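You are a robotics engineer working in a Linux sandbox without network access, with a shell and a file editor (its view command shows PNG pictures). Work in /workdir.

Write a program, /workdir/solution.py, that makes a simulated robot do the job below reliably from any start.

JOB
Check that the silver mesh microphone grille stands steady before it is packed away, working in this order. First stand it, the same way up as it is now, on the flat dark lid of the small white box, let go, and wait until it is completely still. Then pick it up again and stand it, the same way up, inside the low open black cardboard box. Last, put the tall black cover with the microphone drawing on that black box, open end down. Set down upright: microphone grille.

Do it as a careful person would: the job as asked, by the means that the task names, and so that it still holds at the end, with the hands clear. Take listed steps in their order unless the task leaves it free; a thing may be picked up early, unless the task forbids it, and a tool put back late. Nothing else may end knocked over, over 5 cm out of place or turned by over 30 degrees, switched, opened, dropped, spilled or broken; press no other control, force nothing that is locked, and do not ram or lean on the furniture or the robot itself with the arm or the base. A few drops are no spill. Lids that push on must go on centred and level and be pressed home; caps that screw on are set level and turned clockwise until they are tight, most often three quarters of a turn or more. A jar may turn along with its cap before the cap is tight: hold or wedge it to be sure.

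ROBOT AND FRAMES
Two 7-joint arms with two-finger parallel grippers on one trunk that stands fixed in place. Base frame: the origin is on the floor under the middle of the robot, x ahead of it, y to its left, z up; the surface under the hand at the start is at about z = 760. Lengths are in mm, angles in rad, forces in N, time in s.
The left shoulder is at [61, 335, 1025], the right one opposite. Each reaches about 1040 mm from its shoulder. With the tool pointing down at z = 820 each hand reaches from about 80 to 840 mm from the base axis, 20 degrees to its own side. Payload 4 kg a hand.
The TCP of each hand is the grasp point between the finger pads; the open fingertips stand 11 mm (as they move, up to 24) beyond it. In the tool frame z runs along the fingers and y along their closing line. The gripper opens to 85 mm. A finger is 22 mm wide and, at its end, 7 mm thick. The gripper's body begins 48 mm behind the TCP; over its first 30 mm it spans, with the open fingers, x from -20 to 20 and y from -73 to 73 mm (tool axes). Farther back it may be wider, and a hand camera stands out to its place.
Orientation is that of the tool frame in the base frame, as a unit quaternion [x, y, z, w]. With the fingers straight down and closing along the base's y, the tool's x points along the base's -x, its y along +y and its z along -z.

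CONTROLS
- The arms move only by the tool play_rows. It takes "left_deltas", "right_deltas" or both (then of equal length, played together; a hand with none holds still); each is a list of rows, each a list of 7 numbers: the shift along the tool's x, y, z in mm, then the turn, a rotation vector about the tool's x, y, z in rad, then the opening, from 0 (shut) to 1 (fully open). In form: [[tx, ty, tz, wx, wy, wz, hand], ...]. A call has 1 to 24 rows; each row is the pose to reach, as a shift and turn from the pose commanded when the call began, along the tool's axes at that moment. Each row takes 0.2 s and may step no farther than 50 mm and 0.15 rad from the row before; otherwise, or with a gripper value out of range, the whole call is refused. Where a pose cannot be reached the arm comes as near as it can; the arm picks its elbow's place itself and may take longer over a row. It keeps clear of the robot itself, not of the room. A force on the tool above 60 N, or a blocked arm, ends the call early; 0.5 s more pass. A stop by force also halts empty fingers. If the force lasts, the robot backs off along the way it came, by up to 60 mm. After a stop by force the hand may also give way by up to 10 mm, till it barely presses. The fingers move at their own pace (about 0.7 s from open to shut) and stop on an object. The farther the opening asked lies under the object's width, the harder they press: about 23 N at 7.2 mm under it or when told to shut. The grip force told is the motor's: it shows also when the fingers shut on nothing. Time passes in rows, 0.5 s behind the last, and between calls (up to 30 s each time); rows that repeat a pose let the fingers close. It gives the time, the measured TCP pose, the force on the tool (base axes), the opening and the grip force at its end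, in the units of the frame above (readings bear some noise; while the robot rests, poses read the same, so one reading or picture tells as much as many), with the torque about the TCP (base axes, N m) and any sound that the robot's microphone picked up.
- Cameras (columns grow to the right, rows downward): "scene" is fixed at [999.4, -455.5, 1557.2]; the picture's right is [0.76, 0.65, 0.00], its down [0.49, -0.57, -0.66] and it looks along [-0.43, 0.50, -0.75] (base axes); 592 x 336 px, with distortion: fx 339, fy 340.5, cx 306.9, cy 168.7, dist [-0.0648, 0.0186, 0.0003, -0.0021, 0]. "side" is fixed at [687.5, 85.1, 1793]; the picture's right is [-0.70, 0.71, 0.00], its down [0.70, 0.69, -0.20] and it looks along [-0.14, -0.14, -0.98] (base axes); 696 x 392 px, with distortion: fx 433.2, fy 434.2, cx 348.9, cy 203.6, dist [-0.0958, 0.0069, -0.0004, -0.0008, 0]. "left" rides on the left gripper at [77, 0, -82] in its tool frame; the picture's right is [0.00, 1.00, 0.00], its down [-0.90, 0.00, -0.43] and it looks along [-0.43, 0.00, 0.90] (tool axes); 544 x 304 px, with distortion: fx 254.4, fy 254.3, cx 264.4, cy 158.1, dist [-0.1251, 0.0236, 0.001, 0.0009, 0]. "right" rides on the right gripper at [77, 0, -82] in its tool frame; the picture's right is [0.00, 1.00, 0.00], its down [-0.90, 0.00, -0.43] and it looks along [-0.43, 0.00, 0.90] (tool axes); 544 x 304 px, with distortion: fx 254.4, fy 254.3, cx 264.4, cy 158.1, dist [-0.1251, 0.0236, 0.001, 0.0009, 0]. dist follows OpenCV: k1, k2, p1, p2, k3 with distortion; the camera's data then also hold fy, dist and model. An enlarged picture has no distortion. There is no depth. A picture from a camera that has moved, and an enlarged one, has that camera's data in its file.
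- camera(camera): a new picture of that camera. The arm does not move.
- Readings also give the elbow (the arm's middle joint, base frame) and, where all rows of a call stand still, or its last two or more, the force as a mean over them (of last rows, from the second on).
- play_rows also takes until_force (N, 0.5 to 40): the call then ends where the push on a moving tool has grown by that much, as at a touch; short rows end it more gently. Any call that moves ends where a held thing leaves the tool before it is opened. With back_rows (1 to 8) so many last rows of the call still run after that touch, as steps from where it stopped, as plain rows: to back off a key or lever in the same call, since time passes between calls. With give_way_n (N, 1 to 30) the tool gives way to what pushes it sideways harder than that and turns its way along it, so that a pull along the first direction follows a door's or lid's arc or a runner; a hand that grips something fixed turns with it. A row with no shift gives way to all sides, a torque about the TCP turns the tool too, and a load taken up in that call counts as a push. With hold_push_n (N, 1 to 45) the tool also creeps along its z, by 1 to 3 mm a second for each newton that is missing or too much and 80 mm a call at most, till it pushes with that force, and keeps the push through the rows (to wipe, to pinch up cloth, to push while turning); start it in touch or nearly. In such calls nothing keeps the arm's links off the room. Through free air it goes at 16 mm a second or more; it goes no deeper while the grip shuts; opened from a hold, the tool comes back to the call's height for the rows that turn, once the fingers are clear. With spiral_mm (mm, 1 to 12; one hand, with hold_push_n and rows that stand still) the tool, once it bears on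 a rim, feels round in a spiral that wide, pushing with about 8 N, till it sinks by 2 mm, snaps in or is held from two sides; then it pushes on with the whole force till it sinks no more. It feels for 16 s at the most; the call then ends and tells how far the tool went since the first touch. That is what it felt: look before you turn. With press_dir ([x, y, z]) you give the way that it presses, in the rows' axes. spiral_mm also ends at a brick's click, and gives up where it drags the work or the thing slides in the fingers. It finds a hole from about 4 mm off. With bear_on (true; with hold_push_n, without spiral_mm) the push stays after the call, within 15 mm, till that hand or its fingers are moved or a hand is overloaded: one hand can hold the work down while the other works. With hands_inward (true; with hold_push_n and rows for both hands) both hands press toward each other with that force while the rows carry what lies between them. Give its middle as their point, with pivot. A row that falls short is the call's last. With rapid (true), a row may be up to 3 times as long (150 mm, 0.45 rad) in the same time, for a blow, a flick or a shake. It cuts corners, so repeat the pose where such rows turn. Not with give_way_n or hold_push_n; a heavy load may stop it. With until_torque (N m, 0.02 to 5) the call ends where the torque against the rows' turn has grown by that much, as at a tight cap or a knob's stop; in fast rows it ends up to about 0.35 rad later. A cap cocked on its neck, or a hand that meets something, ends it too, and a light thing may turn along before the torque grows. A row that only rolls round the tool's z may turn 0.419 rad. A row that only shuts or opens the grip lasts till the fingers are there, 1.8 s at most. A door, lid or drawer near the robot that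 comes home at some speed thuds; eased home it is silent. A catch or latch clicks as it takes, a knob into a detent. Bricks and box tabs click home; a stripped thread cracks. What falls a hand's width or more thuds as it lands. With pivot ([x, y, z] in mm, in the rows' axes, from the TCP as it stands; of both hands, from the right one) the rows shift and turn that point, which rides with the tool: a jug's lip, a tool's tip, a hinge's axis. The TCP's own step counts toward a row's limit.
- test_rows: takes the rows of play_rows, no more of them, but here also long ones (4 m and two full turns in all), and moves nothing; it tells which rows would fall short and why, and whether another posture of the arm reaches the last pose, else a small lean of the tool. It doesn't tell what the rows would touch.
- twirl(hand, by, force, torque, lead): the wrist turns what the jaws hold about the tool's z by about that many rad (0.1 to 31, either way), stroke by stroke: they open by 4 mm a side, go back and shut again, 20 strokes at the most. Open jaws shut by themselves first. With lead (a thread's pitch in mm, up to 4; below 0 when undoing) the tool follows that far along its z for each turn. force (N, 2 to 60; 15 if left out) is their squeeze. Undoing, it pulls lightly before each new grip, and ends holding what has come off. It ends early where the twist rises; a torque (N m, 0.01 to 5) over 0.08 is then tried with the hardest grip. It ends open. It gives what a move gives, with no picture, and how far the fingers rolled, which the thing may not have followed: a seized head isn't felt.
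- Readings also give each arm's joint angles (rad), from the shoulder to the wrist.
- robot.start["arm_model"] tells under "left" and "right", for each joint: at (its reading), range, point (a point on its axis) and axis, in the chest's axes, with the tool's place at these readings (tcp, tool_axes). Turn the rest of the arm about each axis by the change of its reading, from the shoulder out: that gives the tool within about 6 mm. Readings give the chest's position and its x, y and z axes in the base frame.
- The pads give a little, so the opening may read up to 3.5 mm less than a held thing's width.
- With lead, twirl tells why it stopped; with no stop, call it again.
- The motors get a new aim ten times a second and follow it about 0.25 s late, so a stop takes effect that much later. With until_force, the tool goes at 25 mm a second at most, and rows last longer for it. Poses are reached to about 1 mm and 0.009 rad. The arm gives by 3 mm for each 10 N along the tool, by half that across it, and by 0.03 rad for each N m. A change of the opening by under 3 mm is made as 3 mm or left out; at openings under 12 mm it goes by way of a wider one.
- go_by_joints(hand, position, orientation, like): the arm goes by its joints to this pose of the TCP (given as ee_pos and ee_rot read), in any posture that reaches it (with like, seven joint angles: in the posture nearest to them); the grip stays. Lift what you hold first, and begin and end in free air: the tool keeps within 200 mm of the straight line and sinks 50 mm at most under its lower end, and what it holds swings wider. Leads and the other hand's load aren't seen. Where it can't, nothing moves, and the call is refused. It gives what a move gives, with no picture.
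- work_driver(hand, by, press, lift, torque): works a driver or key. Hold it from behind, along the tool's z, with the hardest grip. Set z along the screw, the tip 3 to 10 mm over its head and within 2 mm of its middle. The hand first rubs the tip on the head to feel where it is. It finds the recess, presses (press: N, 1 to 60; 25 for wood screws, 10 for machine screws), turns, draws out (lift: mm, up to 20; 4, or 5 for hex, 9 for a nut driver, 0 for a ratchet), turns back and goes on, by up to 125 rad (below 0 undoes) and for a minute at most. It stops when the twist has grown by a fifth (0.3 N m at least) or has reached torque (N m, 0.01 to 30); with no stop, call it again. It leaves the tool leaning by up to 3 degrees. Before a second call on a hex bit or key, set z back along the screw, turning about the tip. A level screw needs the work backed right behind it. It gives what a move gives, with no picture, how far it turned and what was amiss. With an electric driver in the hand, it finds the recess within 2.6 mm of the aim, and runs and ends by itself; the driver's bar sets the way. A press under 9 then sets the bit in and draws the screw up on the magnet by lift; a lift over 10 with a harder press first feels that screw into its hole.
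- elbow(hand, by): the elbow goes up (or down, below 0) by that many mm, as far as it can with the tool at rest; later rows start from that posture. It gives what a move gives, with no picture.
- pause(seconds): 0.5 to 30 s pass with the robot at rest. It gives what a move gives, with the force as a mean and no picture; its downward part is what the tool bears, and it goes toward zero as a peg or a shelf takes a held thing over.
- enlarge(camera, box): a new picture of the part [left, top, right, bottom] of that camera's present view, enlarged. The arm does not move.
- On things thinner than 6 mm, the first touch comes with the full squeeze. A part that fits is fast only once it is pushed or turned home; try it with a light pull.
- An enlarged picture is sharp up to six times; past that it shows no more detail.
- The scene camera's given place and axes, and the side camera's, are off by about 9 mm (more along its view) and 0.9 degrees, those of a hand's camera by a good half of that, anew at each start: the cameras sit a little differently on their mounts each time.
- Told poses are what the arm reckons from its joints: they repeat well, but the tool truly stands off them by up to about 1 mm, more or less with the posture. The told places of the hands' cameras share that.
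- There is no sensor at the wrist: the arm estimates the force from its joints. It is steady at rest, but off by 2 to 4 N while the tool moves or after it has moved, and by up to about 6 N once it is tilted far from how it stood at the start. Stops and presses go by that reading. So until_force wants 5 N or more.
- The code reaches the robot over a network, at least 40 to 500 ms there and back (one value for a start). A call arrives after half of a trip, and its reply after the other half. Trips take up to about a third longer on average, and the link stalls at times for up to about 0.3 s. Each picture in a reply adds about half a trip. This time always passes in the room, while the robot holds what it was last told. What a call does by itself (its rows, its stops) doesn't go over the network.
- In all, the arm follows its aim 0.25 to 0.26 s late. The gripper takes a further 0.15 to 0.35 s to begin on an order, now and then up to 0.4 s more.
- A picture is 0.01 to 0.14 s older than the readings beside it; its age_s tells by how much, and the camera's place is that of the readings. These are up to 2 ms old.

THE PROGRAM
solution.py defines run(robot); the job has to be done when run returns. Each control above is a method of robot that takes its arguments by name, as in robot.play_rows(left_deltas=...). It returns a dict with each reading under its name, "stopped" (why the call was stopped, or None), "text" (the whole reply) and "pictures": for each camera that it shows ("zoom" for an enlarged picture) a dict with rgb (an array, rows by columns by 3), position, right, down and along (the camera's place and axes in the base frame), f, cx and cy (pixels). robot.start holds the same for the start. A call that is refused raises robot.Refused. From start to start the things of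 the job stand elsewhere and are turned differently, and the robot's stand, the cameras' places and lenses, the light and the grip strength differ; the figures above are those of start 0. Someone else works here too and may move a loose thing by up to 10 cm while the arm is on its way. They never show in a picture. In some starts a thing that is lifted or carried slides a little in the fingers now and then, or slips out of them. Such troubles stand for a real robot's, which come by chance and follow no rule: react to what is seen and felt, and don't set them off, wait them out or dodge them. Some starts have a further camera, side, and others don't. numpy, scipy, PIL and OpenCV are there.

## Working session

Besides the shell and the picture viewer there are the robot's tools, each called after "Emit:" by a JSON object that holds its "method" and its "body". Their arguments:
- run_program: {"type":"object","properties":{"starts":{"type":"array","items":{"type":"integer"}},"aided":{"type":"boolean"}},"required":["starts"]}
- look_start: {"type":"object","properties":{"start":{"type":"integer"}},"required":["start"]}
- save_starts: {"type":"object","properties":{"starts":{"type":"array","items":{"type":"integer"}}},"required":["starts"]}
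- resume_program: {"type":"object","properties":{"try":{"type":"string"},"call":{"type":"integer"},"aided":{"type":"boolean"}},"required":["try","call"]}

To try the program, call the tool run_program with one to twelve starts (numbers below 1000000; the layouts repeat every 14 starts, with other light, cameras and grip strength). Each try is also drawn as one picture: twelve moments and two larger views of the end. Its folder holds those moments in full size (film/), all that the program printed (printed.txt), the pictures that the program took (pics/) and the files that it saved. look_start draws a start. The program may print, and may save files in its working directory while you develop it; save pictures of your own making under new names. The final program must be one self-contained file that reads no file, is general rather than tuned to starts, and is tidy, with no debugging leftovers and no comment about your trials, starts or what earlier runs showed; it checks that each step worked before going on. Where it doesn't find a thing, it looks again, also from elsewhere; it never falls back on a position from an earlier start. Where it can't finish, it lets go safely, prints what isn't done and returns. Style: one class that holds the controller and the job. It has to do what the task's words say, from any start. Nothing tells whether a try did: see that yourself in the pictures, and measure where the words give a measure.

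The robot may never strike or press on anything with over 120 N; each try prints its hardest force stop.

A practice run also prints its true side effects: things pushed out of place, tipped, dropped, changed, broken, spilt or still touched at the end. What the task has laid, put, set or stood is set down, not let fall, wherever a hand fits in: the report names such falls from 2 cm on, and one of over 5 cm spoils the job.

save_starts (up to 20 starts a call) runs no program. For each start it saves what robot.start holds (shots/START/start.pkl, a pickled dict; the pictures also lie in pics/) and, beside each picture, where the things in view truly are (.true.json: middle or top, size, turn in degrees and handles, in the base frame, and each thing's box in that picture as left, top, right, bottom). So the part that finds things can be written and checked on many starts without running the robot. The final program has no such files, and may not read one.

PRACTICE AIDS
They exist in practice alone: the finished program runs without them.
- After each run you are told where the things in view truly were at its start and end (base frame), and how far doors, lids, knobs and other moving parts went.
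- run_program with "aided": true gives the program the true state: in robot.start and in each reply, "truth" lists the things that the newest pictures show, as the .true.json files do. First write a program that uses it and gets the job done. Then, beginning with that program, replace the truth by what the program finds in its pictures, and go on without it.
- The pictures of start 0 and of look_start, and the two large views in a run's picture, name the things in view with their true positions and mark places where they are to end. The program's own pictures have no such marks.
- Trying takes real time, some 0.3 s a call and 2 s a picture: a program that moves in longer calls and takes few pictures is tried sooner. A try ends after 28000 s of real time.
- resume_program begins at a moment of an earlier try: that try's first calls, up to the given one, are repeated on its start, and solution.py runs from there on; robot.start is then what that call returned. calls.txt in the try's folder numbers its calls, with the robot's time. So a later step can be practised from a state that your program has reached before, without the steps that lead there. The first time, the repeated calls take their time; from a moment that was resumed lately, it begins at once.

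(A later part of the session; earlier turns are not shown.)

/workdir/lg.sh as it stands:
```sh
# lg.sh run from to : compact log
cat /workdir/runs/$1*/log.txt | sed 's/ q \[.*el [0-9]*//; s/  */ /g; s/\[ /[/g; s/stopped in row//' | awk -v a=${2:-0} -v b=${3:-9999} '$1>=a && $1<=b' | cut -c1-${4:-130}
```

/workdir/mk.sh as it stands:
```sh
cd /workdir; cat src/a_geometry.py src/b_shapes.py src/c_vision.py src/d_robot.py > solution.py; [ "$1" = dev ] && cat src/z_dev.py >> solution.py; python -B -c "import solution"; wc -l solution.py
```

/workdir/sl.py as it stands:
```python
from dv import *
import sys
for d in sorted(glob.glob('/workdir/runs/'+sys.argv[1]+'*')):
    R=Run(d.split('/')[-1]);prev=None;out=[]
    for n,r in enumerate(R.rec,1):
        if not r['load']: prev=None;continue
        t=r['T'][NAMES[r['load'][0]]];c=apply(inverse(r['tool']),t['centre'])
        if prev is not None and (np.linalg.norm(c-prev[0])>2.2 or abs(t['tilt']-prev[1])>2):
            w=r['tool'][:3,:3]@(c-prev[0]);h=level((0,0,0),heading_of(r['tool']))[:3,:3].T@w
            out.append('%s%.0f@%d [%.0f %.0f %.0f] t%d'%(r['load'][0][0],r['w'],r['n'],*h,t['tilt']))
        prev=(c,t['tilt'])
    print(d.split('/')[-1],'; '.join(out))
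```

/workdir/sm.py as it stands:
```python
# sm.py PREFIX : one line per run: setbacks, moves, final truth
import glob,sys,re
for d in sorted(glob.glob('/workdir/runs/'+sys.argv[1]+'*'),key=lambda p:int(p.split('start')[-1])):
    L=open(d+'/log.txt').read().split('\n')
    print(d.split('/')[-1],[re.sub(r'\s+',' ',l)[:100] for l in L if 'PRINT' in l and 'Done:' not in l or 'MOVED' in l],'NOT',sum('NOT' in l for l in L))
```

Emit:
{"method": "run_program", "body": {"starts": [2,3,12,60,64], "aided": true}}

```text
start 2: the program ran to its end; ended at 266 s after 137 calls; force stops 0; side effects: none; picture: runs/040_start2/film.png
truly, at the start (base frame, mm): microphone grille middle [247.0, 193.0, 787.0], turned 7.0 degrees; cable box lid middle [868.0, -88.0, 807.0], turned -112.0 degrees; microphone box top [893.0, 5.0, 764.0], turned -115.0 degrees; microphone box lid middle [496.0, -96.0, 823.0], turned 71.0 degrees; microphone box middle [893.0, 5.0, 785.0], turned -115.0 degrees; music keyboard cord middle [621.0, -87.0, 768.0]; top c piano key middle [662.0, 46.0, 783.0], turned to -0.0 degrees (shut 0.0, open 4.0); high b piano key middle [671.0, 63.0, 783.0], turned to -0.0 degrees (shut 0.0, open 4.0); high a sharp piano key middle [697.0, 58.0, 787.0], turned to -0.0 degrees (shut 0.0, open 4.0); high a piano key middle [681.0, 83.0, 783.0], turned to -0.0 degrees (shut 0.0, open 4.0); high g sharp piano key middle [710.0, 75.0, 787.0], turned to -0.0 degrees (shut 0.0, open 4.0); high g piano key middle [693.0, 100.0, 783.0], turned to -0.0 degrees (shut 0.0, open 4.0); sticky note middle [834.0, 301.0, 1002.0], turned -112.0 degrees; high f sharp piano key middle [722.0, 91.0, 787.0], turned to -0.0 degrees (shut 0.0, open 4.0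); high f piano key middle [709.0, 114.0, 783.0], turned to -0.0 degrees (shut 0.0, open 4.0)
truly, at the end (base frame, mm): microphone grille middle [865.0, -86.0, 838.0], turned 98.0 degrees; cable box lid middle [868.0, -88.0, 807.0], turned -112.0 degrees; microphone box top [893.0, 5.0, 764.0], turned -115.0 degrees; microphone box lid middle [496.0, -96.0, 823.0], turned 71.0 degrees; microphone box middle [893.0, 5.0, 785.0], turned -115.0 degrees; top c piano key middle [662.0, 46.0, 783.0], turned to -0.0 degrees (shut 0.0, open 4.0); high b piano key middle [671.0, 63.0, 783.0], turned to -0.0 degrees (shut 0.0, open 4.0); high a sharp piano key middle [697.0, 58.0, 787.0], turned to -0.0 degrees (shut 0.0, open 4.0); high a piano key middle [681.0, 83.0, 783.0], turned to -0.0 degrees (shut 0.0, open 4.0); high g sharp piano key middle [710.0, 75.0, 787.0], turned to -0.0 degrees (shut 0.0, open 4.0); high g piano key middle [693.0, 100.0, 783.0], turned to -0.0 degrees (shut 0.0, open 4.0); high f sharp piano key middle [722.0, 91.0, 787.0], turned to -0.0 degrees (shut 0.0, open 4.0); music keyboard cord middle [621.0, -87.0, 768.0]; high f piano key middle [709.0, 114.0, 783.0], turned to -0.0 degrees (shut 0.0, open 4.0); high e piano key middle [720.0, 129.0, 783.0], turned to -0.0 degrees (shut 0.0, open 4.0); high d sharp piano key middle [746.0, 124.0, 787.0], turned to -0.0 degrees (shut 0.0, open 4.0)
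truly, parts that move: top c piano key turns from 0 (shut) to 4 (open) degrees: -0 at the start, -0 to -0 on the way, -0 at the end; high b piano key turns from 0 (shut) to 4 (open) degrees: -0 at the start, -0 to -0 on the way, -0 at the end; high a sharp piano key turns from 0 (shut) to 4 (open) degrees: -0 at the start, -0 to -0 on the way, -0 at the end; high a piano key turns from 0 (shut) to 4 (open) degrees: -0 at the start, -0 to -0 on the way, -0 at the end; high g sharp piano key turns from 0 (shut) to 4 (open) degrees: -0 at the start, -0 to -0 on the way, -0 at the end; high g piano key turns from 0 (shut) to 4 (open) degrees: -0 at the start, -0 to -0 on the way, -0 at the end; high f sharp piano key turns from 0 (shut) to 4 (open) degrees: -0 at the start, -0 to -0 on the way, -0 at the end; high f piano key turns from 0 (shut) to 4 (open) degrees: -0 at the start, -0 to -0 on the way, -0 at the end
LAY [404.  93. 784.] 116

start 3: the program ran to its end; ended at 241 s after 137 calls; force stops 0; side effects: none; picture: runs/040_start3/film.png
truly, at the start (base frame, mm): microphone grille middle [526.0, 42.0, 787.0], turned -144.0 degrees; cable box lid middle [868.0, -88.0, 807.0], turned -112.0 degrees; microphone box top [893.0, 5.0, 764.0], turned -115.0 degrees; microphone box lid middle [483.0, -177.0, 823.0], turned 164.0 degrees; microphone box middle [893.0, 5.0, 785.0], turned -115.0 degrees; top c piano key middle [662.0, 46.0, 783.0], turned to -0.0 degrees (shut 0.0, open 4.0); high b piano key middle [671.0, 63.0, 783.0], turned to -0.0 degrees (shut 0.0, open 4.0); high a piano key middle [681.0, 83.0, 783.0], turned to -0.0 degrees (shut 0.0, open 4.0); music keyboard cord middle [621.0, -87.0, 768.0]; high g piano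 key middle [693.0, 100.0, 783.0], turned to -0.0 degrees (shut 0.0, open 4.0); high a sharp piano key middle [697.0, 58.0, 787.0], turned to -0.0 degrees (shut 0.0, open 4.0); high f piano key middle [709.0, 114.0, 783.0], turned to -0.0 degrees (shut 0.0, open 4.0); high g sharp piano key middle [710.0, 75.0, 787.0], turned to -0.0 degrees (shut 0.0, open 4.0); high e piano key middle [720.0, 129.0, 783.0], turned to -0.0 degrees (shut 0.0, open 4.0); high f sharp piano key middle [722.0, 91.0, 787.0], turned to -0.0 degrees (shut 0.0, open 4.0); high d piano key middle [730.0, 149.0, 783.0], turned to -0.0 degrees (shut 0.0, open 4.0)
truly, at the end (base frame, mm): microphone grille middle [866.0, -84.0, 838.0], turned 169.0 degrees; cable box lid middle [868.0, -88.0, 807.0], turned -112.0 degrees; microphone box top [893.0, 5.0, 764.0], turned -115.0 degrees; microphone box lid middle [483.0, -177.0, 823.0], turned 164.0 degrees; microphone box middle [893.0, 5.0, 785.0], turned -115.0 degrees; top c piano key middle [662.0, 46.0, 783.0], turned to -0.0 degrees (shut 0.0, open 4.0); high b piano key middle [671.0, 63.0, 783.0], turned to -0.0 degrees (shut 0.0, open 4.0); high a sharp piano key middle [697.0, 58.0, 787.0], turned to -0.0 degrees (shut 0.0, open 4.0); high a piano key middle [681.0, 83.0, 783.0], turned to -0.0 degrees (shut 0.0, open 4.0); high g sharp piano key middle [710.0, 75.0, 787.0], turned to -0.0 degrees (shut 0.0, open 4.0); high g piano key middle [693.0, 100.0, 783.0], turned to -0.0 degrees (shut 0.0, open 4.0); high f sharp piano key middle [722.0, 91.0, 787.0], turned to -0.0 degrees (shut 0.0, open 4.0); high f piano key middle [709.0, 114.0, 783.0], turned to -0.0 degrees (shut 0.0, open 4.0); music keyboard cord middle [621.0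, -87.0, 768.0]; high e piano key middle [720.0, 129.0, 783.0], turned to -0.0 degrees (shut 0.0, open 4.0); high d sharp piano key middle [746.0, 124.0, 787.0], turned to -0.0 degrees (shut 0.0, open 4.0)
truly, parts that move: top c piano key turns from 0 (shut) to 4 (open) degrees: -0 at the start, -0 to -0 on the way, -0 at the end; high b piano key turns from 0 (shut) to 4 (open) degrees: -0 at the start, -0 to -0 on the way, -0 at the end; high a piano key turns from 0 (shut) to 4 (open) degrees: -0 at the start, -0 to -0 on the way, -0 at the end; high g piano key turns from 0 (shut) to 4 (open) degrees: -0 at the start, -0 to -0 on the way, -0 at the end; high a sharp piano key turns from 0 (shut) to 4 (open) degrees: -0 at the start, -0 to -0 on the way, -0 at the end; high f piano key turns from 0 (shut) to 4 (open) degrees: -0 at the start, -0 to -0 on the way, -0 at the end; high g sharp piano key turns from 0 (shut) to 4 (open) degrees: -0 at the start, -0 to -0 on the way, -0 at the end; high e piano key turns from 0 (shut) to 4 (open) degrees: -0 at the start, -0 to -0 on the way, -0 at the end
LAY [368.   3. 784.] 155

start 12: the program ran to its end; ended at 297 s after 156 calls; force stops 0; side effects: none; picture: runs/040_start12/film.png
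truly, at the start (base frame, mm): microphone grille middle [351.0, 171.0, 787.0], turned -150.0 degrees; cable box lid middle [868.0, -38.0, 807.0], turned -112.0 degrees; microphone box top [893.0, 55.0, 764.0], turned -115.0 degrees; microphone box lid middle [482.0, -70.0, 823.0], turned 139.0 degrees; microphone box middle [893.0, 55.0, 785.0], turned -115.0 degrees; high a piano key middle [681.0, 133.0, 783.0], turned to -0.0 degrees (shut 0.0, open 4.0); high b piano key middle [671.0, 113.0, 783.0], turned to -0.0 degrees (shut 0.0, open 4.0); high g piano key middle [693.0, 150.0, 783.0], turned to -0.0 degrees (shut 0.0, open 4.0); top c piano key middle [662.0, 96.0, 783.0], turned to -0.0 degrees (shut 0.0, open 4.0); high f piano key middle [709.0, 164.0, 783.0], turned to -0.0 degrees (shut 0.0, open 4.0); high e piano key middle [720.0, 179.0, 783.0], turned to -0.0 degrees (shut 0.0, open 4.0); high a sharp piano key middle [697.0, 108.0, 787.0], turned to -0.0 degrees (shut 0.0, open 4.0); mouse pad middle [653.0, 384.0, 761.0], turned -118.0 degrees; high d piano key middle [730.0, 199.0, 783.0], turned to -0.0 degrees (shut 0.0, open 4.0); high g sharp piano key middle [710.0, 125.0, 787.0], turned to -0.0 degrees (shut 0.0, open 4.0); high f sharp piano key middle [722.0, 141.0, 787.0], turned to -0.0 degrees (shut 0.0, open 4.0)
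truly, at the end (base frame, mm): microphone grille middle [864.0, -39.0, 838.0], turned -80.0 degrees; cable box lid middle [868.0, -38.0, 807.0], turned -112.0 degrees; microphone box top [893.0, 55.0, 764.0], turned -115.0 degrees; microphone box lid middle [482.0, -70.0, 823.0], turned 139.0 degrees; microphone box middle [893.0, 55.0, 785.0], turned -115.0 degrees; top c piano key middle [662.0, 96.0, 783.0], turned to -0.0 degrees (shut 0.0, open 4.0); high b piano key middle [671.0, 113.0, 783.0], turned to -0.0 degrees (shut 0.0, open 4.0); high a sharp piano key middle [697.0, 108.0, 787.0], turned to -0.0 degrees (shut 0.0, open 4.0); high a piano key middle [681.0, 133.0, 783.0], turned to -0.0 degrees (shut 0.0, open 4.0); high g sharp piano key middle [710.0, 125.0, 787.0], turned to -0.0 degrees (shut 0.0, open 4.0); high g piano key middle [693.0, 150.0, 783.0], turned to -0.0 degrees (shut 0.0, open 4.0); high f sharp piano key middle [722.0, 141.0, 787.0], turned to -0.0 degrees (shut 0.0, open 4.0); music keyboard cord middle [621.0, -37.0, 768.0]; high f piano key middle [709.0, 164.0, 783.0], turned to -0.0 degrees (shut 0.0, open 4.0); high e piano key middle [720.0, 179.0, 783.0], turned to -0.0 degrees (shut 0.0, open 4.0); wooden palm rest middle [773.0, 81.0, 770.0], turned -124.0 degrees
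truly, parts that move: high a piano key turns from 0 (shut) to 4 (open) degrees: -0 at the start, -0 to -0 on the way, -0 at the end; high b piano key turns from 0 (shut) to 4 (open) degrees: -0 at the start, -0 to -0 on the way, -0 at the end; high g piano key turns from 0 (shut) to 4 (open) degrees: -0 at the start, -0 to -0 on the way, -0 at the end; top c piano key turns from 0 (shut) to 4 (open) degrees: -0 at the start, -0 to -0 on the way, -0 at the end; high f piano key turns from 0 (shut) to 4 (open) degrees: -0 at the start, -0 to -0 on the way, -0 at the end; high e piano key turns from 0 (shut) to 4 (open) degrees: -0 at the start, -0 to -0 on the way, -0 at the end; high a sharp piano key turns from 0 (shut) to 4 (open) degrees: -0 at the start, -0 to -0 on the way, -0 at the end; high d piano key turns from 0 (shut) to 4 (open) degrees: -0 at the start, -0 to -0 on the way, -0 at the end
LAY [504. 213. 784.] 30

start 60: the program ran to its end; ended at 303 s after 172 calls; force stops 0; side effects: none; picture: runs/040_start60/film.png
truly, at the start (base frame, mm): microphone grille middle [356.0, 57.0, 787.0], turned -65.0 degrees; cable box lid middle [918.0, -138.0, 807.0], turned -112.0 degrees; microphone box top [943.0, -45.0, 764.0], turned -115.0 degrees; microphone box lid middle [543.0, -155.0, 823.0], turned 66.0 degrees; microphone box middle [943.0, -45.0, 785.0], turned -115.0 degrees; music keyboard cord middle [671.0, -137.0, 768.0]; top c piano key middle [712.0, -4.0, 783.0], turned to -0.0 degrees (shut 0.0, open 4.0); high b piano key middle [721.0, 13.0, 783.0], turned to -0.0 degrees (shut 0.0, open 4.0); high a piano key middle [731.0, 33.0, 783.0], turned to -0.0 degrees (shut 0.0, open 4.0); high g piano key middle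 [743.0, 50.0, 783.0], turned to -0.0 degrees (shut 0.0, open 4.0); earphone case lid middle [480.0, 400.0, 779.0], turned to -0.0 degrees (shut 0.0, open 120.0); high a sharp piano key middle [747.0, 8.0, 787.0], turned to -0.0 degrees (shut 0.0, open 4.0); high f piano key middle [759.0, 64.0, 783.0], turned to -0.0 degrees (shut 0.0, open 4.0); high g sharp piano key middle [760.0, 25.0, 787.0], turned to -0.0 degrees (shut 0.0, open 4.0); earphone case middle [480.0, 400.0, 766.0], turned -90.0 degrees; high e piano key middle [770.0, 79.0, 783.0], turned to -0.0 degrees (shut 0.0, open 4.0)
truly, at the end (base frame, mm): microphone grille middle [930.0, -36.0, 791.0], turned 8.0 degrees; cable box lid middle [918.0, -139.0, 807.0], turned -112.0 degrees; microphone box top [944.0, -43.0, 764.0], turned -115.0 degrees; microphone box lid middle [944.0, -42.0, 827.0], turned 65.0 degrees; microphone box middle [944.0, -43.0, 785.0], turned -115.0 degrees; high a piano key middle [731.0, 33.0, 783.0], turned to -0.0 degrees (shut 0.0, open 4.0); high b piano key middle [721.0, 13.0, 783.0], turned to -0.0 degrees (shut 0.0, open 4.0); high g piano key middle [743.0, 50.0, 783.0], turned to -0.0 degrees (shut 0.0, open 4.0); top c piano key middle [712.0, -4.0, 783.0], turned to -0.0 degrees (shut 0.0, open 4.0); high f piano key middle [759.0, 64.0, 783.0], turned to -0.0 degrees (shut 0.0, open 4.0); high a sharp piano key middle [747.0, 8.0, 787.0], turned to -0.0 degrees (shut 0.0, open 4.0); high g sharp piano key middle [760.0, 25.0, 787.0], turned to -0.0 degrees (shut 0.0, open 4.0); high e piano key middle [770.0, 79.0, 783.0], turned to -0.0 degrees (shut 0.0, open 4.0); high f sharp piano key middle [772.0, 41.0, 787.0], turned to -0.0 degrees (shut 0.0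, open 4.0); high d piano key middle [780.0, 99.0, 783.0], turned to -0.0 degrees (shut 0.0, open 4.0); high d sharp piano key middle [796.0, 74.0, 787.0], turned to -0.0 degrees (shut 0.0, open 4.0)
truly, parts that move: top c piano key turns from 0 (shut) to 4 (open) degrees: -0 at the start, -0 to -0 on the way, -0 at the end; high b piano key turns from 0 (shut) to 4 (open) degrees: -0 at the start, -0 to -0 on the way, -0 at the end; high a piano key turns from 0 (shut) to 4 (open) degrees: -0 at the start, -0 to -0 on the way, -0 at the end; high g piano key turns from 0 (shut) to 4 (open) degrees: -0 at the start, -0 to -0 on the way, -0 at the end; earphone case lid turns from 0 (shut) to 120 (open) degrees: -0 at the start, -0 to -0 on the way, -0 at the end; high a sharp piano key turns from 0 (shut) to 4 (open) degrees: -0 at the start, -0 to -0 on the way, -0 at the end; high f piano key turns from 0 (shut) to 4 (open) degrees: -0 at the start, -0 to -0 on the way, -0 at the end; high g sharp piano key turns from 0 (shut) to 4 (open) degrees: -0 at the start, -0 to -0 on the way, -0 at the end
Done: the grille stood steady and is packed under its cover.

start 64: the program ran to its end; ended at 213 s after 169 calls; force stops 0; side effects: none; picture: runs/040_start64/film.png
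truly, at the start (base frame, mm): microphone grille middle [427.0, 273.0, 787.0], turned 162.0 degrees; cable box lid middle [918.0, -37.0, 807.0], turned -112.0 degrees; microphone box top [943.0, 55.0, 764.0], turned -115.0 degrees; microphone box lid middle [550.0, 43.0, 823.0], turned 99.0 degrees; microphone box middle [943.0, 55.0, 785.0], turned -115.0 degrees; music keyboard cord middle [671.0, -37.0, 768.0]; earphone case lid middle [480.0, 500.0, 779.0], turned to -0.0 degrees (shut 0.0, open 120.0); earphone case middle [480.0, 500.0, 766.0], turned -90.0 degrees
truly, at the end (base frame, mm): microphone grille middle [932.0, 63.0, 791.0], turned -166.0 degrees; cable box lid middle [919.0, -38.0, 807.0], turned -112.0 degrees; microphone box top [946.0, 56.0, 764.0], turned -115.0 degrees; microphone box lid middle [947.0, 56.0, 827.0], turned 65.0 degrees; microphone box middle [946.0, 56.0, 785.0], turned -115.0 degrees; high a piano key middle [731.0, 133.0, 783.0], turned to -0.0 degrees (shut 0.0, open 4.0); high b piano key middle [721.0, 114.0, 783.0], turned to -0.0 degrees (shut 0.0, open 4.0); high g piano key middle [743.0, 150.0, 783.0], turned to -0.0 degrees (shut 0.0, open 4.0); top c piano key middle [712.0, 96.0, 783.0], turned to -0.0 degrees (shut 0.0, open 4.0); high f piano key middle [759.0, 165.0, 783.0], turned to -0.0 degrees (shut 0.0, open 4.0); high a sharp piano key middle [747.0, 108.0, 787.0], turned to -0.0 degrees (shut 0.0, open 4.0); high g sharp piano key middle [760.0, 125.0, 787.0], turned to -0.0 degrees (shut 0.0, open 4.0); high e piano key middle [770.0, 179.0, 783.0], turned to -0.0 degrees (shut 0.0, open 4.0); high f sharp piano key middle [772.0, 141.0, 787.0], turned to -0.0 degrees (shut 0.0, open 4.0);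 high d piano key middle [780.0, 199.0, 783.0], turned to -0.0 degrees (shut 0.0, open 4.0); high d sharp piano key middle [796.0, 174.0, 787.0], turned to -0.0 degrees (shut 0.0, open 4.0)
truly, parts that move: earphone case lid turns from 0 (shut) to 120 (open) degrees: -0 at the start, -0 to -0 on the way, -0 at the end; top c piano key turns from 0 (shut) to 4 (open) degrees: -0 at the start, -0 to -0 on the way, -0 at the end; high b piano key turns from 0 (shut) to 4 (open) degrees: -0 at the start, -0 to -0 on the way, -0 at the end; high a piano key turns from 0 (shut) to 4 (open) degrees: -0 at the start, -0 to -0 on the way, -0 at the end; high g piano key turns from 0 (shut) to 4 (open) degrees: -0 at the start, -0 to -0 on the way, -0 at the end; high a sharp piano key turns from 0 (shut) to 4 (open) degrees: -0 at the start, -0 to -0 on the way, -0 at the end; high g sharp piano key turns from 0 (shut) to 4 (open) degrees: -0 at the start, -0 to -0 on the way, -0 at the end; high f sharp piano key turns from 0 (shut) to 4 (open) degrees: -0 at the start, -0 to -0 on the way, -0 at the end
Done: the grille stood steady and is packed under its cover.
```

```bash
cd /workdir; python sm.py 040; python sl.py 040; sh lg.sh 040_start64 24 60 130; sh lg.sh 040_start64 120 142 130; grep -h -E "grille pic.* 90\. +90\." runs/040_start{2,3,12}/log.txt | cut -c1-130; sh mk.sh; awk 'length>125' solution.py | wc -l; awk '{print length}' solution.py | sort -n | tail -3
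```

```text
040_start2 [] NOT 5
040_start3 [] NOT 5
040_start12 [] NOT 5
040_start60 [] NOT 0
040_start64 [] NOT 0
040_start12 g48@116 [-1 2 -0] t0
040_start2 g48@117 [-0 0 -1] t0
040_start3 g48@116 [-1 0 -0] t1
040_start60 g46@51 [0 1 -0] t3; c70@131 [-4 -2 -3] t5; c70@140 [-1 1 -3] t2; c70@148 [-3 0 -4] t6; c70@160 [-0 0 -0] t1
040_start64 c70@143 [1 -1 0] t8; c70@152 [0 -0 0] t0
 24 60.6 see grille pic 13 [427. 274.3 760. ] err [-0. 1.3 0.5 0. 0. 0. ] m 1.00 0.71 0.00
 24 60.6 ===== stand_on_lid
 25 66.8 go_b [655.4 75.1 990.3] az -24 t 55 F [0.5, 0.0, -1.3] w 85.2 0.0 
 26 68.5 play [824.2 0.1 940.6] az -24 t 55 F [-0.6, 1.8, 0.9] w 85.2 0.1 
 28 68.5 see white box pic 15 [916.3 -35.4 760. ] err [-1.7 1.6 0. -0.1 0. 0. ] m 1.00 0.57 0.00
 29 68.5 cal [5.45, 1.04, 2.9] [-0.19, 0.02, -0.04]
 30 71.3 play [823.8 0.4 968.6] az -24 t 55 F [1.5, 0.7, 1.1] w 85.2 0.0 
 31 73.6 play [640.8 73.9 989.9] az -24 t 55 F [1.2, -0.5, -1.1] w 85.2 0.1 
 32 76.3 play [491.3 35.7 991.7] az 9 t 55 F [-0.2, 2.1, 2.1] w 85.2 0.1 
 34 76.3 see cover pic 18 [548.7 42.7 760. ] err [-1.3 -0.3 0. -0. 0. 0. ] m 1.00 0.66 0.00
 35 86.0 go_b [401.9 324.9 990.5] az -63 t 55 F [2.2, -1.6, 0.0] w 85.2 0.1 
 36 86.8 play [401. 325.2 955. ] az -63 t 55 F [2.6, -1.4, 1.4] w 85.2 0.0 
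 38 86.8 see grille pic 20 [425.8 274.2 760. ] err [-1.2 1.2 0.5 0. 0. 0. ] m 1.00 0.71 0.00
 39 88.8 play [401.2 325.7 954.7] az -63 t 55 F [3.6, -0.5, 0.8] w 66.5 0.0 
 40 90.3 play [418.3 289.6 837.7] az -63 t 55 F [2.2, -0.3, 2.1] w 66.5 0.1 
 41 90.3 see grille pic 21 [425.5 274. 760. ] err [-1.5 1. 0.5 0. 0. 0. ] m 1.00 0.74 0.00
 42 93.4 play [422.2 281.6 787.3] az -63 t 55 F [3.4, 0.2, 0.3] w 66.5 0.1 
 43 93.4 see grille pic 22 [425.7 274.2 760. ] err [-1.3 1.2 0.5 0. 0. 0. ] m 1.00 0.68 0.00
 44 95.3 play [422.1 281.7 787.5] az -63 t 55 F [3.4, 0.2, 0.4] w 47.2 17.9 
 46 96.5 play [421.7 281.6 797.9] az -63 t 55 F [2.9, -0.4, -1.6] w 47.2 17.8 
 48 96.5 load grille pic 25 [425.4 274.9 771.3] err [-1.4 1.5 -0.2 0. 0.8 1. ] shift [-0.7 0.8 1. ] [0. 0.7 0. ]
 49 97.9 play [422.2 282.2 822. ] az -63 t 55 F [3.9, -0.1, 0.4] w 47.2 17.7 
 50 100.2 play [560.5 225. 821.6] az -76 t 55 F [3.2, 0.1, -0.7] w 47.2 18.3 
 51 104.1 play [835.2 0. 871.8] az -23 t 56 F [0.3, 0.8, 0.7] w 46.8 16.8 
 53 104.1 load grille pic 27 [842.3 -3. 843.9] err [-1.8 0.1 -0.6 0. 0.1 1. ] shift [-0.5 -0.2 -1.5] [-0. 0.1 0. ]
 54 104.1 see white box pic 28 [915.5 -35. 760. ] err [-2.5 2. 0. 0.4 0. 0. ] m 0.53 0.46 0.00
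 55 107.2 play [908.7 -32.4 872.5] az -23 t 56 F [0.3, 1.1, -0.1] w 46.0 17.8 
 56 108.0 play [909.1 -32.5 864.6] az -23 t 56 F [-1.6, -0.3, -1.2] w 46.0 18.0 
 57 108.0 load grille pic 29 [916.2 -35.4 836.7] err [-0.9 0.6 -0.8 0. 0.1 1. ] shift [-0. 0. 0.] [0. 0. 0.]
 58 109.4 play [908.3 -32.4 849.3] az -23 t 56 F [0.3, 0.2, 1.6] w 46.0 17.7 
 59 109.4 load grille pic 30 [915.3 -35.3 821.3] err [-1.7 0.7 -0.2 0. 0. 1. ] shift [0. 0. 0.] [0. 0. 0.]
 60 112.2 play [910.4 -32.9 838.7] az -23 t 56 F [0.2, -0.4, 1.0] w 46.0 17.7 STOP  8 (left hand): the force on the tool changed b
122 173.1 play [512.8 36.3 882.5] az 9 t 55 F [-1.6, -0.2, -2.4] w 70.0 5.7 
125 173.1 load cover pic 64 [549.3 42. 770.7] err [-1.6 -0.9 -0.3 -0.3 0.1 0. ] shift [0. -0. 0.] [0. 0. 0.]
126 174.8 play [512.6 36. 907. ] az 9 t 55 F [-0.4, 1.2, -1.9] w 70.0 5.7 
127 176.6 play [560. 0.8 906.2] az 1 t 55 F [-1.3, 2.3, 0.4] w 70.0 5.6 
128 179.0 play [728.1 -76.4 972.5] az -25 t 55 F [1.1, 1.3, -0.6] w 70.0 6.3 
134 179.0 load cover pic 70 [761.9 -92.3 861.7] err [-2. -0.2 0.7 -0.5 0.1 0. ] shift [-0.2 0.6 0.7] [0. 0.2 -0.4]
136 179.0 see black box pic 72 [941.6 54.9 760. ] err [-1.4 -0.1 0. -0.6 0. 0. ] m 1.00 0.72 0.09
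137 183.9 play [817. 111.7 972.7] az -25 t 55 F [0.8, 0.8, -1.4] w 70.0 6.0 
140 183.9 load cover pic 75 [850.9 96.6 861.8] err [-1. -0.5 0.8 -0.9 0.2 0. ] shift [-0. 0. 0.] [0. 0. 0.]
141 186.3 play [908.5 70.3 943.2] az -25 t 55 F [-1.1, 1.2, 0.5] w 70.0 5.3 
142 187.9 play [891. 61.1 934. ] az -36 t 60 F [0.7, 0.2, 0.8] w 70.0 6.1 
 92 201.4    NOT grille pic 38 [234.7 189.5 784. ] err [-196.8   94.3    1.     0.    90.    90. ] m 1.00 0.40 0.00
 97 206.4    see grille pic 41 [416.2  70.4 784. ] err [-0.   0.1  1.   0.  90.  90. ] m 1.00 0.58 0.00
101 209.2    see grille pic 44 [416.5  70.1 784. ] err [ 0.3 -0.2  1.   0.  90.  90. ] m 1.00 0.55 0.00
106 225.4    see grille pic 45 [417.6  71.1 782.2] err [ 1.4  0.7 -0.8  0.  90.  90. ] m 1.00 0.38 0.00
108 228.6    see grille pic 46 [417.1  70.9 782. ] err [ 0.8  0.5 -1.   0.  90.  90. ] m 1.00 0.52 0.00
 92 187.2    NOT grille pic 38 [530.1  70.5 784. ] err [141.6  73.6   1.    0.   90.   90. ] m 1.00 0.38 0.00
 96 190.6    see grille pic 41 [387.2 -12.3 784. ] err [ 1.   0.7  1.   0.  90.  90. ] m 1.00 0.59 0.00
100 193.1    see grille pic 44 [386.3 -14.  784. ] err [ 0.5 -0.2  1.   0.  90.  90. ] m 1.00 0.54 0.00
105 201.8    see grille pic 45 [387.2 -12.4 782.2] err [ 1.   0.6 -0.8  0.  90.  90. ] m 1.00 0.47 0.00
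107 204.8    see grille pic 46 [387.1 -12.6 782.6] err [ 0.9  0.4 -0.4  0.  90.  90. ] m 1.00 0.53 0.00
111 208.4    load grille pic 48 [387.6 -12.1 794. ] err [ 0.4 -0.2 -0.   0.  90.  90. ] shift [ 0. -0. -0.] [0. 0. 0.]
 92 205.0    NOT grille pic 38 [405.7 176.9 784. ] err [-129.8  -40.6    1.     0.    90.    90. ] m 1.00 0.35 0.00
 96 209.1    see grille pic 41 [483.9 201.9 784. ] err [-0.4 -0.2  1.   0.  90.  90. ] m 1.00 0.55 0.00
100 212.7    see grille pic 44 [484.1 202.5 784. ] err [-0.2  0.4  1.   0.  90.  90. ] m 1.00 0.56 0.00
105 227.3    see grille pic 45 [485.  200.9 784.8] err [ 0.8 -1.2  1.8  0.  90.  90. ] m 1.00 0.55 0.00
107 230.6    see grille pic 46 [484.9 201.1 784.2] err [ 0.6 -1.   1.2  0.  90.  90. ] m 1.00 0.59 0.00
111 234.8    load grille pic 48 [485.2 200.5 795.2] err [-0.1 -0.6  2.2  0.  90.  90. ] shift [0. 0. 0.] [0. 0. 0.]
1160 solution.py
1
123
125
132
```

```bash
cd /workdir; awk 'length>120 {print FILENAME":"FNR": "$0}' src/a_*.py src/b_*.py src/c_*.py src/d_*.py; python -m pyflakes solution.py 2>&1 | head; sed -n '/def carry(self/,/def withdraw/p' src/d_robot.py; sed -n 1,20p src/d_robot.py
```

```text
src/c_vision.py:275:     keys, marks = cv2.SIFT_create(1500, contrastThreshold=0.015, enable_precise_upscale=True).detectAndCompute(image, mask)
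src/d_robot.py:108:         return pose(self.state[hand + '_ee_pos'], np.degrees(Rotation.from_quat(self.state[hand + '_ee_rot']).as_rotvec()))
src/d_robot.py:166:             way = [between(a, b, part) for a, b in ((start, via), (via, target)) for part in np.arange(0.125, 1.1, 0.125)]
src/d_robot.py:178:         via = min((through(*option) for option in product(range(320, 561, 40), range(-200, 226, 25), (0, -25))), key=cost)
src/d_robot.py:484:             self.take(GRILLE, *self.plan_grille(at, collar_grasp, goal), 48, width=31.4, squeeze=4, release=38.4, pace=5)
src/d_robot.py:505:         self.move(aimed((480, 100, CRUISE), heading_of(self.tool()) + np.degrees(self.state['left_joint angles'][6]), 25))
src/d_robot.py:617:         for stage in ((-4, -3, -5, 7, 4), (3, -3, -5, 7, 4), (2.5, -3, -5, 7), (2.5, 3, -5, 7), (2.2, 2.4, -5), (2, 2, -16)):
src/d_robot.py:637:         way = [self.holding(load.origin @ edge @ pose(turn=(0, lean, 0)) @ inverse(edge)) for lean in (*np.arange(swing, 0, -8), 0)]
python3.13: No module named pyflakes
    def carry(self, target):
        """Goes up, across and down to a pose; unless it is close by, over all that stands on the desk."""
        start = self.aim['left']
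        if self.load and place(start)[0] < FAR_SIDE and place(start @ self.load.held)[2] < DESK + LOW_CARRY:
            return self.carry_low(target)
        height = max(place(start)[2], place(target)[2], 0 if close_by(start, target) else CRUISE)
        self.rise(height)
        step = self.load.pace if self.load else 30
        self.move(shifted(target, (height - place(target)[2]) * UP), step=step, turn=6)
        if place(target)[2] < height - 2:
            self.move(target, step=step)

    def carry_low(self, target):
        """Carries a load low over the open desk and round the cover, rising to a pose on the last leg."""
        def cost(via):
            way = [between(a, b, part) for a, b in ((start, via), (via, target)) for part in np.arange(0.125, 1.1, 0.125)]
            crowding = sum(max(0, 40 - clearance(tool, COVER, self.known[COVER.name])) for tool in way)
            return (apart(start, via) + 1.1 * apart(via, target) + 5 * max(map(strain, way))
                    + 10 * crowding * (self.load.thing is not COVER))

        def through(x, y, turn):
            at = level((x, y, place(start)[2]), turn)
            midway = between(start, target, apart(start, at) / (apart(start, at) + apart(at, target)))
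            return at @ shifted(midway, -place(midway))

        self.rise(place(self.holding(pose((DESK + LOW_CARRY) * UP)))[2])
        start = self.aim['left']
        via = min((through(*option) for option in product(range(320, 561, 40), range(-200, 226, 25), (0, -25))), key=cost)
        for goal in (via, target):
            self.move(goal, step=self.load.pace, turn=6)

    def swing(self, target):
        """Takes the empty hand to a pose, the arm ending with elbow up and wrist unwound."""
        if strain(target) > 25:
            raise RuntimeError('the place is out of safe reach')
        if close_by(self.aim['left'], target):
            return self.carry(target)
        self.withdraw()
        over = standoff(target, max(place(target)[0] - FAR_SIDE, 0), max(CRUISE + 20 - place(target)[2], 0))
        like = [-np.radians(bearing(over @ pose((0, 0, -HAND)))), 0.6, 0, 1.7, 0, 0, 0]
        try:
            self.call('go_by_joints', hand='left', position=place(over).tolist(), like=like,
                      orientation=Rotation.from_matrix(over[:3, :3]).as_quat().tolist())
            self.aim['left'] = self.tool()
        except self.robot.Refused:
            self.move(over)
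        if apart(self.aim['left'], target) > 3:
            self.move(target)

    def withdraw(self):


# ---------------------------------------------------------------- the arm and its grasps

SHOULDER = np.array([61.0, 335.0, 1025.0])
UPPER_ARM, FOREARM, HAND = 421.0, 314.0, 310.0
FULLY_OPEN = 85.0
CRUISE = 970.0
LOW_CARRY = 35.0
FAR_SIDE = 640.0
TILTS = (55, 60, 50, 65, 45, 70)
BOX_FLOOR = 4.0
FALL_HEIGHTS = np.array([0, 17, 34, 51])
SEAT_HEIGHT = {WHITE_BOX.name: WHITE_BOX.size[2], BLACK_BOX.name: BOX_FLOOR}
DESK_MIDDLE, DESK_REACH = np.array([610.0, 20.0, DESK]), (450, 420)
LOOKOUTS = (((420, 150, 1090), -110, 20), ((380, 20, 1080), -55, 35), ((370, 130, 1070), 15, 30),
            ((640, -130, 1020), -5, 55), ((600, 40, 1040), -25, 52))
HANGING_BY_CORNER = aimed((-61, 0, 130), 0, 107)
HAND_SECTIONS = (0, 20, 42), (0, -20, 50), (0, -50, 70), (0, -80, 70), (0, -120, 45), (0, -170, 45), (90, -82, 25)
HAND_OUTLINE = np.array([(x, y, z) for x, z, half in HAND_SECTIONS for y in (-half, 0, half)])
```

```bash
cd /workdir && awk 'length>120 {print FILENAME": "FNR": "length}' src/[a-d]_*.py; cat mk.sh; wc -l src/*.py solution.py
```

```text
src/c_vision.py: 275: 123
src/d_robot.py: 108: 123
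src/d_robot.py: 166: 122
src/d_robot.py: 178: 122
src/d_robot.py: 484: 121
src/d_robot.py: 505: 122
src/d_robot.py: 617: 125
src/d_robot.py: 637: 132
cd /workdir; cat src/a_geometry.py src/b_shapes.py src/c_vision.py src/d_robot.py > solution.py; [ "$1" = dev ] && cat src/z_dev.py >> solution.py; python -B -c "import solution"; wc -l solution.py
    79 src/a_geometry.py
    83 src/b_shapes.py
   303 src/c_vision.py
   695 src/d_robot.py
    17 src/x1.py
    29 src/x2.py
    21 src/y_drop.py
    23 src/y_lay.py
    45 src/z_dev.py
  1160 solution.py
  2455 total
```

```bash
cd /workdir && cat src/a_geometry.py src/b_shapes.py
```

```text
"""Stand a microphone grille on a white box, then in its black box, and cover that box.

The left hand does the work and its camera does all the seeing: things are found by fitting
the edges of their known shapes to the pictures.  Lengths are in mm, angles in degrees.
"""
from contextlib import suppress
from itertools import combinations, product
from types import SimpleNamespace

import cv2
import numpy as np
from scipy.optimize import least_squares
from scipy.spatial.transform import Rotation

UP = np.array([0.0, 0.0, 1.0])
COMPASS = np.array([(1, 0, 0), (0, 1, 0), (-1, 0, 0), (0, -1, 0)])
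DESK = 760.0


# ---------------------------------------------------------------- poses (4 x 4, base frame)

def pose(position=(0, 0, 0), turn=(0, 0, 0)):
    """Pose(s) from a position and a rotation vector in degrees."""
    position, turn = np.broadcast_arrays(np.asarray(position, float), np.asarray(turn, float))
    result = np.tile(np.eye(4), position.shape[:-1] + (1, 1))
    result[..., :3, :3] = Rotation.from_rotvec(np.radians(turn)).as_matrix()
    result[..., :3, 3] = position
    return result


def level(position, heading):
    """An upright pose whose x axis has that compass heading."""
    return pose(position, np.multiply.outer(heading, UP))


def aimed(position, heading, tilt):
    """A tool pose, camera on top, with the fingers tilted from straight down toward a heading."""
    return level(position, heading) @ pose(turn=(0, -tilt, 0)) @ pose(turn=(180, 0, 0))


def turned(start, heading):
    """The same pose, turned about its own z axis to about that heading."""
    return start @ level((0, 0, 0), heading - heading_of(start))


def shifted(start, shift):
    return pose(shift) @ start


def inverse(p):
    return np.linalg.inv(p)


def place(p):
    return p[..., :3, 3]


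def apply(p, points):
    return np.asarray(points, float) @ p[:3, :3].T + place(p)


def heading_of(p):
    return np.degrees(np.arctan2(p[1, 0], p[0, 0]))


def lean_of(p):
    return np.degrees(np.arccos(np.clip(p[2, 2], -1, 1)))


def apart(a, b):
    return np.linalg.norm(place(a) - place(b))


def turn_between(a, b):
    return np.degrees(Rotation.from_matrix(a[:3, :3].T @ b[:3, :3]).as_rotvec())


def between(a, b, part):
    return shifted(a, part * (place(b) - place(a))) @ pose(turn=part * turn_between(a, b))


# ---------------------------------------------------------------- shapes
# A shape is a set of short edge pieces and of spots of known tone, each with the direction from
# which it can be seen.  Its origin is the middle of its foot, and x runs along its longer side.
# A tone is a range of brightness and of purple tint, in log colours against those of the desk.

BAND = 24.0
ALONG_PIECE = np.linspace(0.1, 0.9, 5)
BRIGHTNESS_AND_TINT = np.array([(1 / 3, 0.5), (1 / 3, -1), (1 / 3, 0.5)], np.float32)
BLACK, DARK = (-3, -0.15, -0.6, 0.15), (-1.6, -0.1, -0.3, 0.15)
MAUVE, WHITE = (-0.7, 0.018, 0.25, 0.1), (0.35, -0.1, 2, 0.1)


def sides(length, width):
    """(first corner, second corner, outward direction) for the four sides of a rectangle."""
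    corners = np.array([(1, -1, 0), (1, 1, 0), (-1, 1, 0), (-1, -1, 0)]) * (length / 2, width / 2, 0)
    return zip(corners, np.roll(corners, -1, 0), COMPASS)


def line(a, b, facing, pieces):
    return [(a + np.outer((i + ALONG_PIECE) / pieces, b - a), facing) for i in range(pieces)]


def rectangle(length, width, height, out=0, up=1, pieces=3):
    return [piece for a, b, n in sides(length, width)
            for piece in line(a + height * UP, b + height * UP, out * n + up * UP, pieces)]


def uprights(length, width, height):
    return [piece for a, b, n in sides(length, width) for corner in (a, b)
            for piece in line(corner, corner + height * UP, n - 0.25 * UP, 2)]


def circle(radius, height, out=0, up=1):
    angles = (np.arange(12)[:, None] + ALONG_PIECE) * np.pi / 6
    spokes = np.stack([np.cos(angles), np.sin(angles), 0 * angles], -1)
    return [(radius * s + height * UP, out * s[2] + up * UP) for s in spokes]


def outline(profile):
    """Both sides of a round thing as seen along its x axis, from (height, radius) points."""
    halves = [np.array([(0, side * radius, height) for height, radius in profile]) for side in (-1, 1)]
    return [piece for half in halves for a, b in zip(half, half[1:]) for piece in line(a, b, (-1, 0, 0), 1)]


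def top_spots(length, width, height, tone):
    return [((x * length, y * width, height), UP, tone) for x in (-0.38, 0, 0.38) for y in (-0.33, 0, 0.33)]


def wall_spots(length, width, height, tone, out=1):
    return [(a + part * (b - a) + height * UP, out * n - 0.35 * UP, tone)
            for a, b, n in sides(length, width) for part in (0.15, 0.38, 0.62, 0.85)]


def shape(name, size, least_clarity, pieces, spots=(), details=()):
    edges, edge_facing = (np.array(part) for part in zip(*pieces))
    spots, spot_facing, tones = (np.reshape([spot[i] for spot in spots], (-1, n)) for i, n in enumerate((3, 3, 4)))
    return SimpleNamespace(name=name, size=np.array(size, float), round=size[0] == size[1],
                           corners=np.array(list(product((-0.5, 0.5), (-0.5, 0.5), (0, 1)))) * size,
                           least_clarity=least_clarity, details=details, edges=edges, edge_facing=edge_facing,
                           spots=spots, spot_facing=spot_facing, tones=tones)


GRILLE_RINGS = (circle(16.35, 55) + circle(14.25, 55) + circle(14.25, 48, -1, -0.2) + circle(16.35, 48, 1, -0.2)
                + circle(24, BAND, 1, 0.3))
GRILLE = shape('grille', (48, 48, 55), 0.5, GRILLE_RINGS)
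TOPPLED_GRILLE = shape('grille', GRILLE.size, 0.32, GRILLE_RINGS)  # its collar gets little light
GRILLE_FROM_SIDE = shape('grille', GRILLE.size, 0.47,
                         outline(((0, 0), (0, 11.5), (6, 18.3), (12, 21), (18, 23.7), (30, 23.5), (39, 19.7), (48, 16),
                                  (55.3, 16.35)))
                         + [piece for radius, height in ((24, 22.3), (24, 25.7), (16.35, 47.5), (16.35, 55.3))
                            for piece in circle(radius, height, 1, 0)[3:9]])
WHITE_BOX = shape('white box', (102, 87, 51), 0.4,
                  rectangle(102, 87, 51) + rectangle(90, 78, 0, 1, -0.18),
                  top_spots(102, 87, 51, MAUVE) + wall_spots(96, 81, 18, WHITE))
BLACK_BOX = shape('black box', (112, 62, 50), 0.58,
                  rectangle(112, 62, 50) + rectangle(106, 56, 50),
                  wall_spots(112, 62, 35, BLACK) + wall_spots(106, 56, 35, BLACK, -1))
COVER = shape('cover', (120, 70, 126), 0.46,
              rectangle(119.4, 69.3, 126, pieces=6) + rectangle(120, 70, 0, 1, -0.2) + uprights(120, 70, 126),
              top_spots(120, 70, 126, DARK),
              [list(product(end, (-35, 35), [126])) for end in ((-60, -35), (25, 60))])
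```

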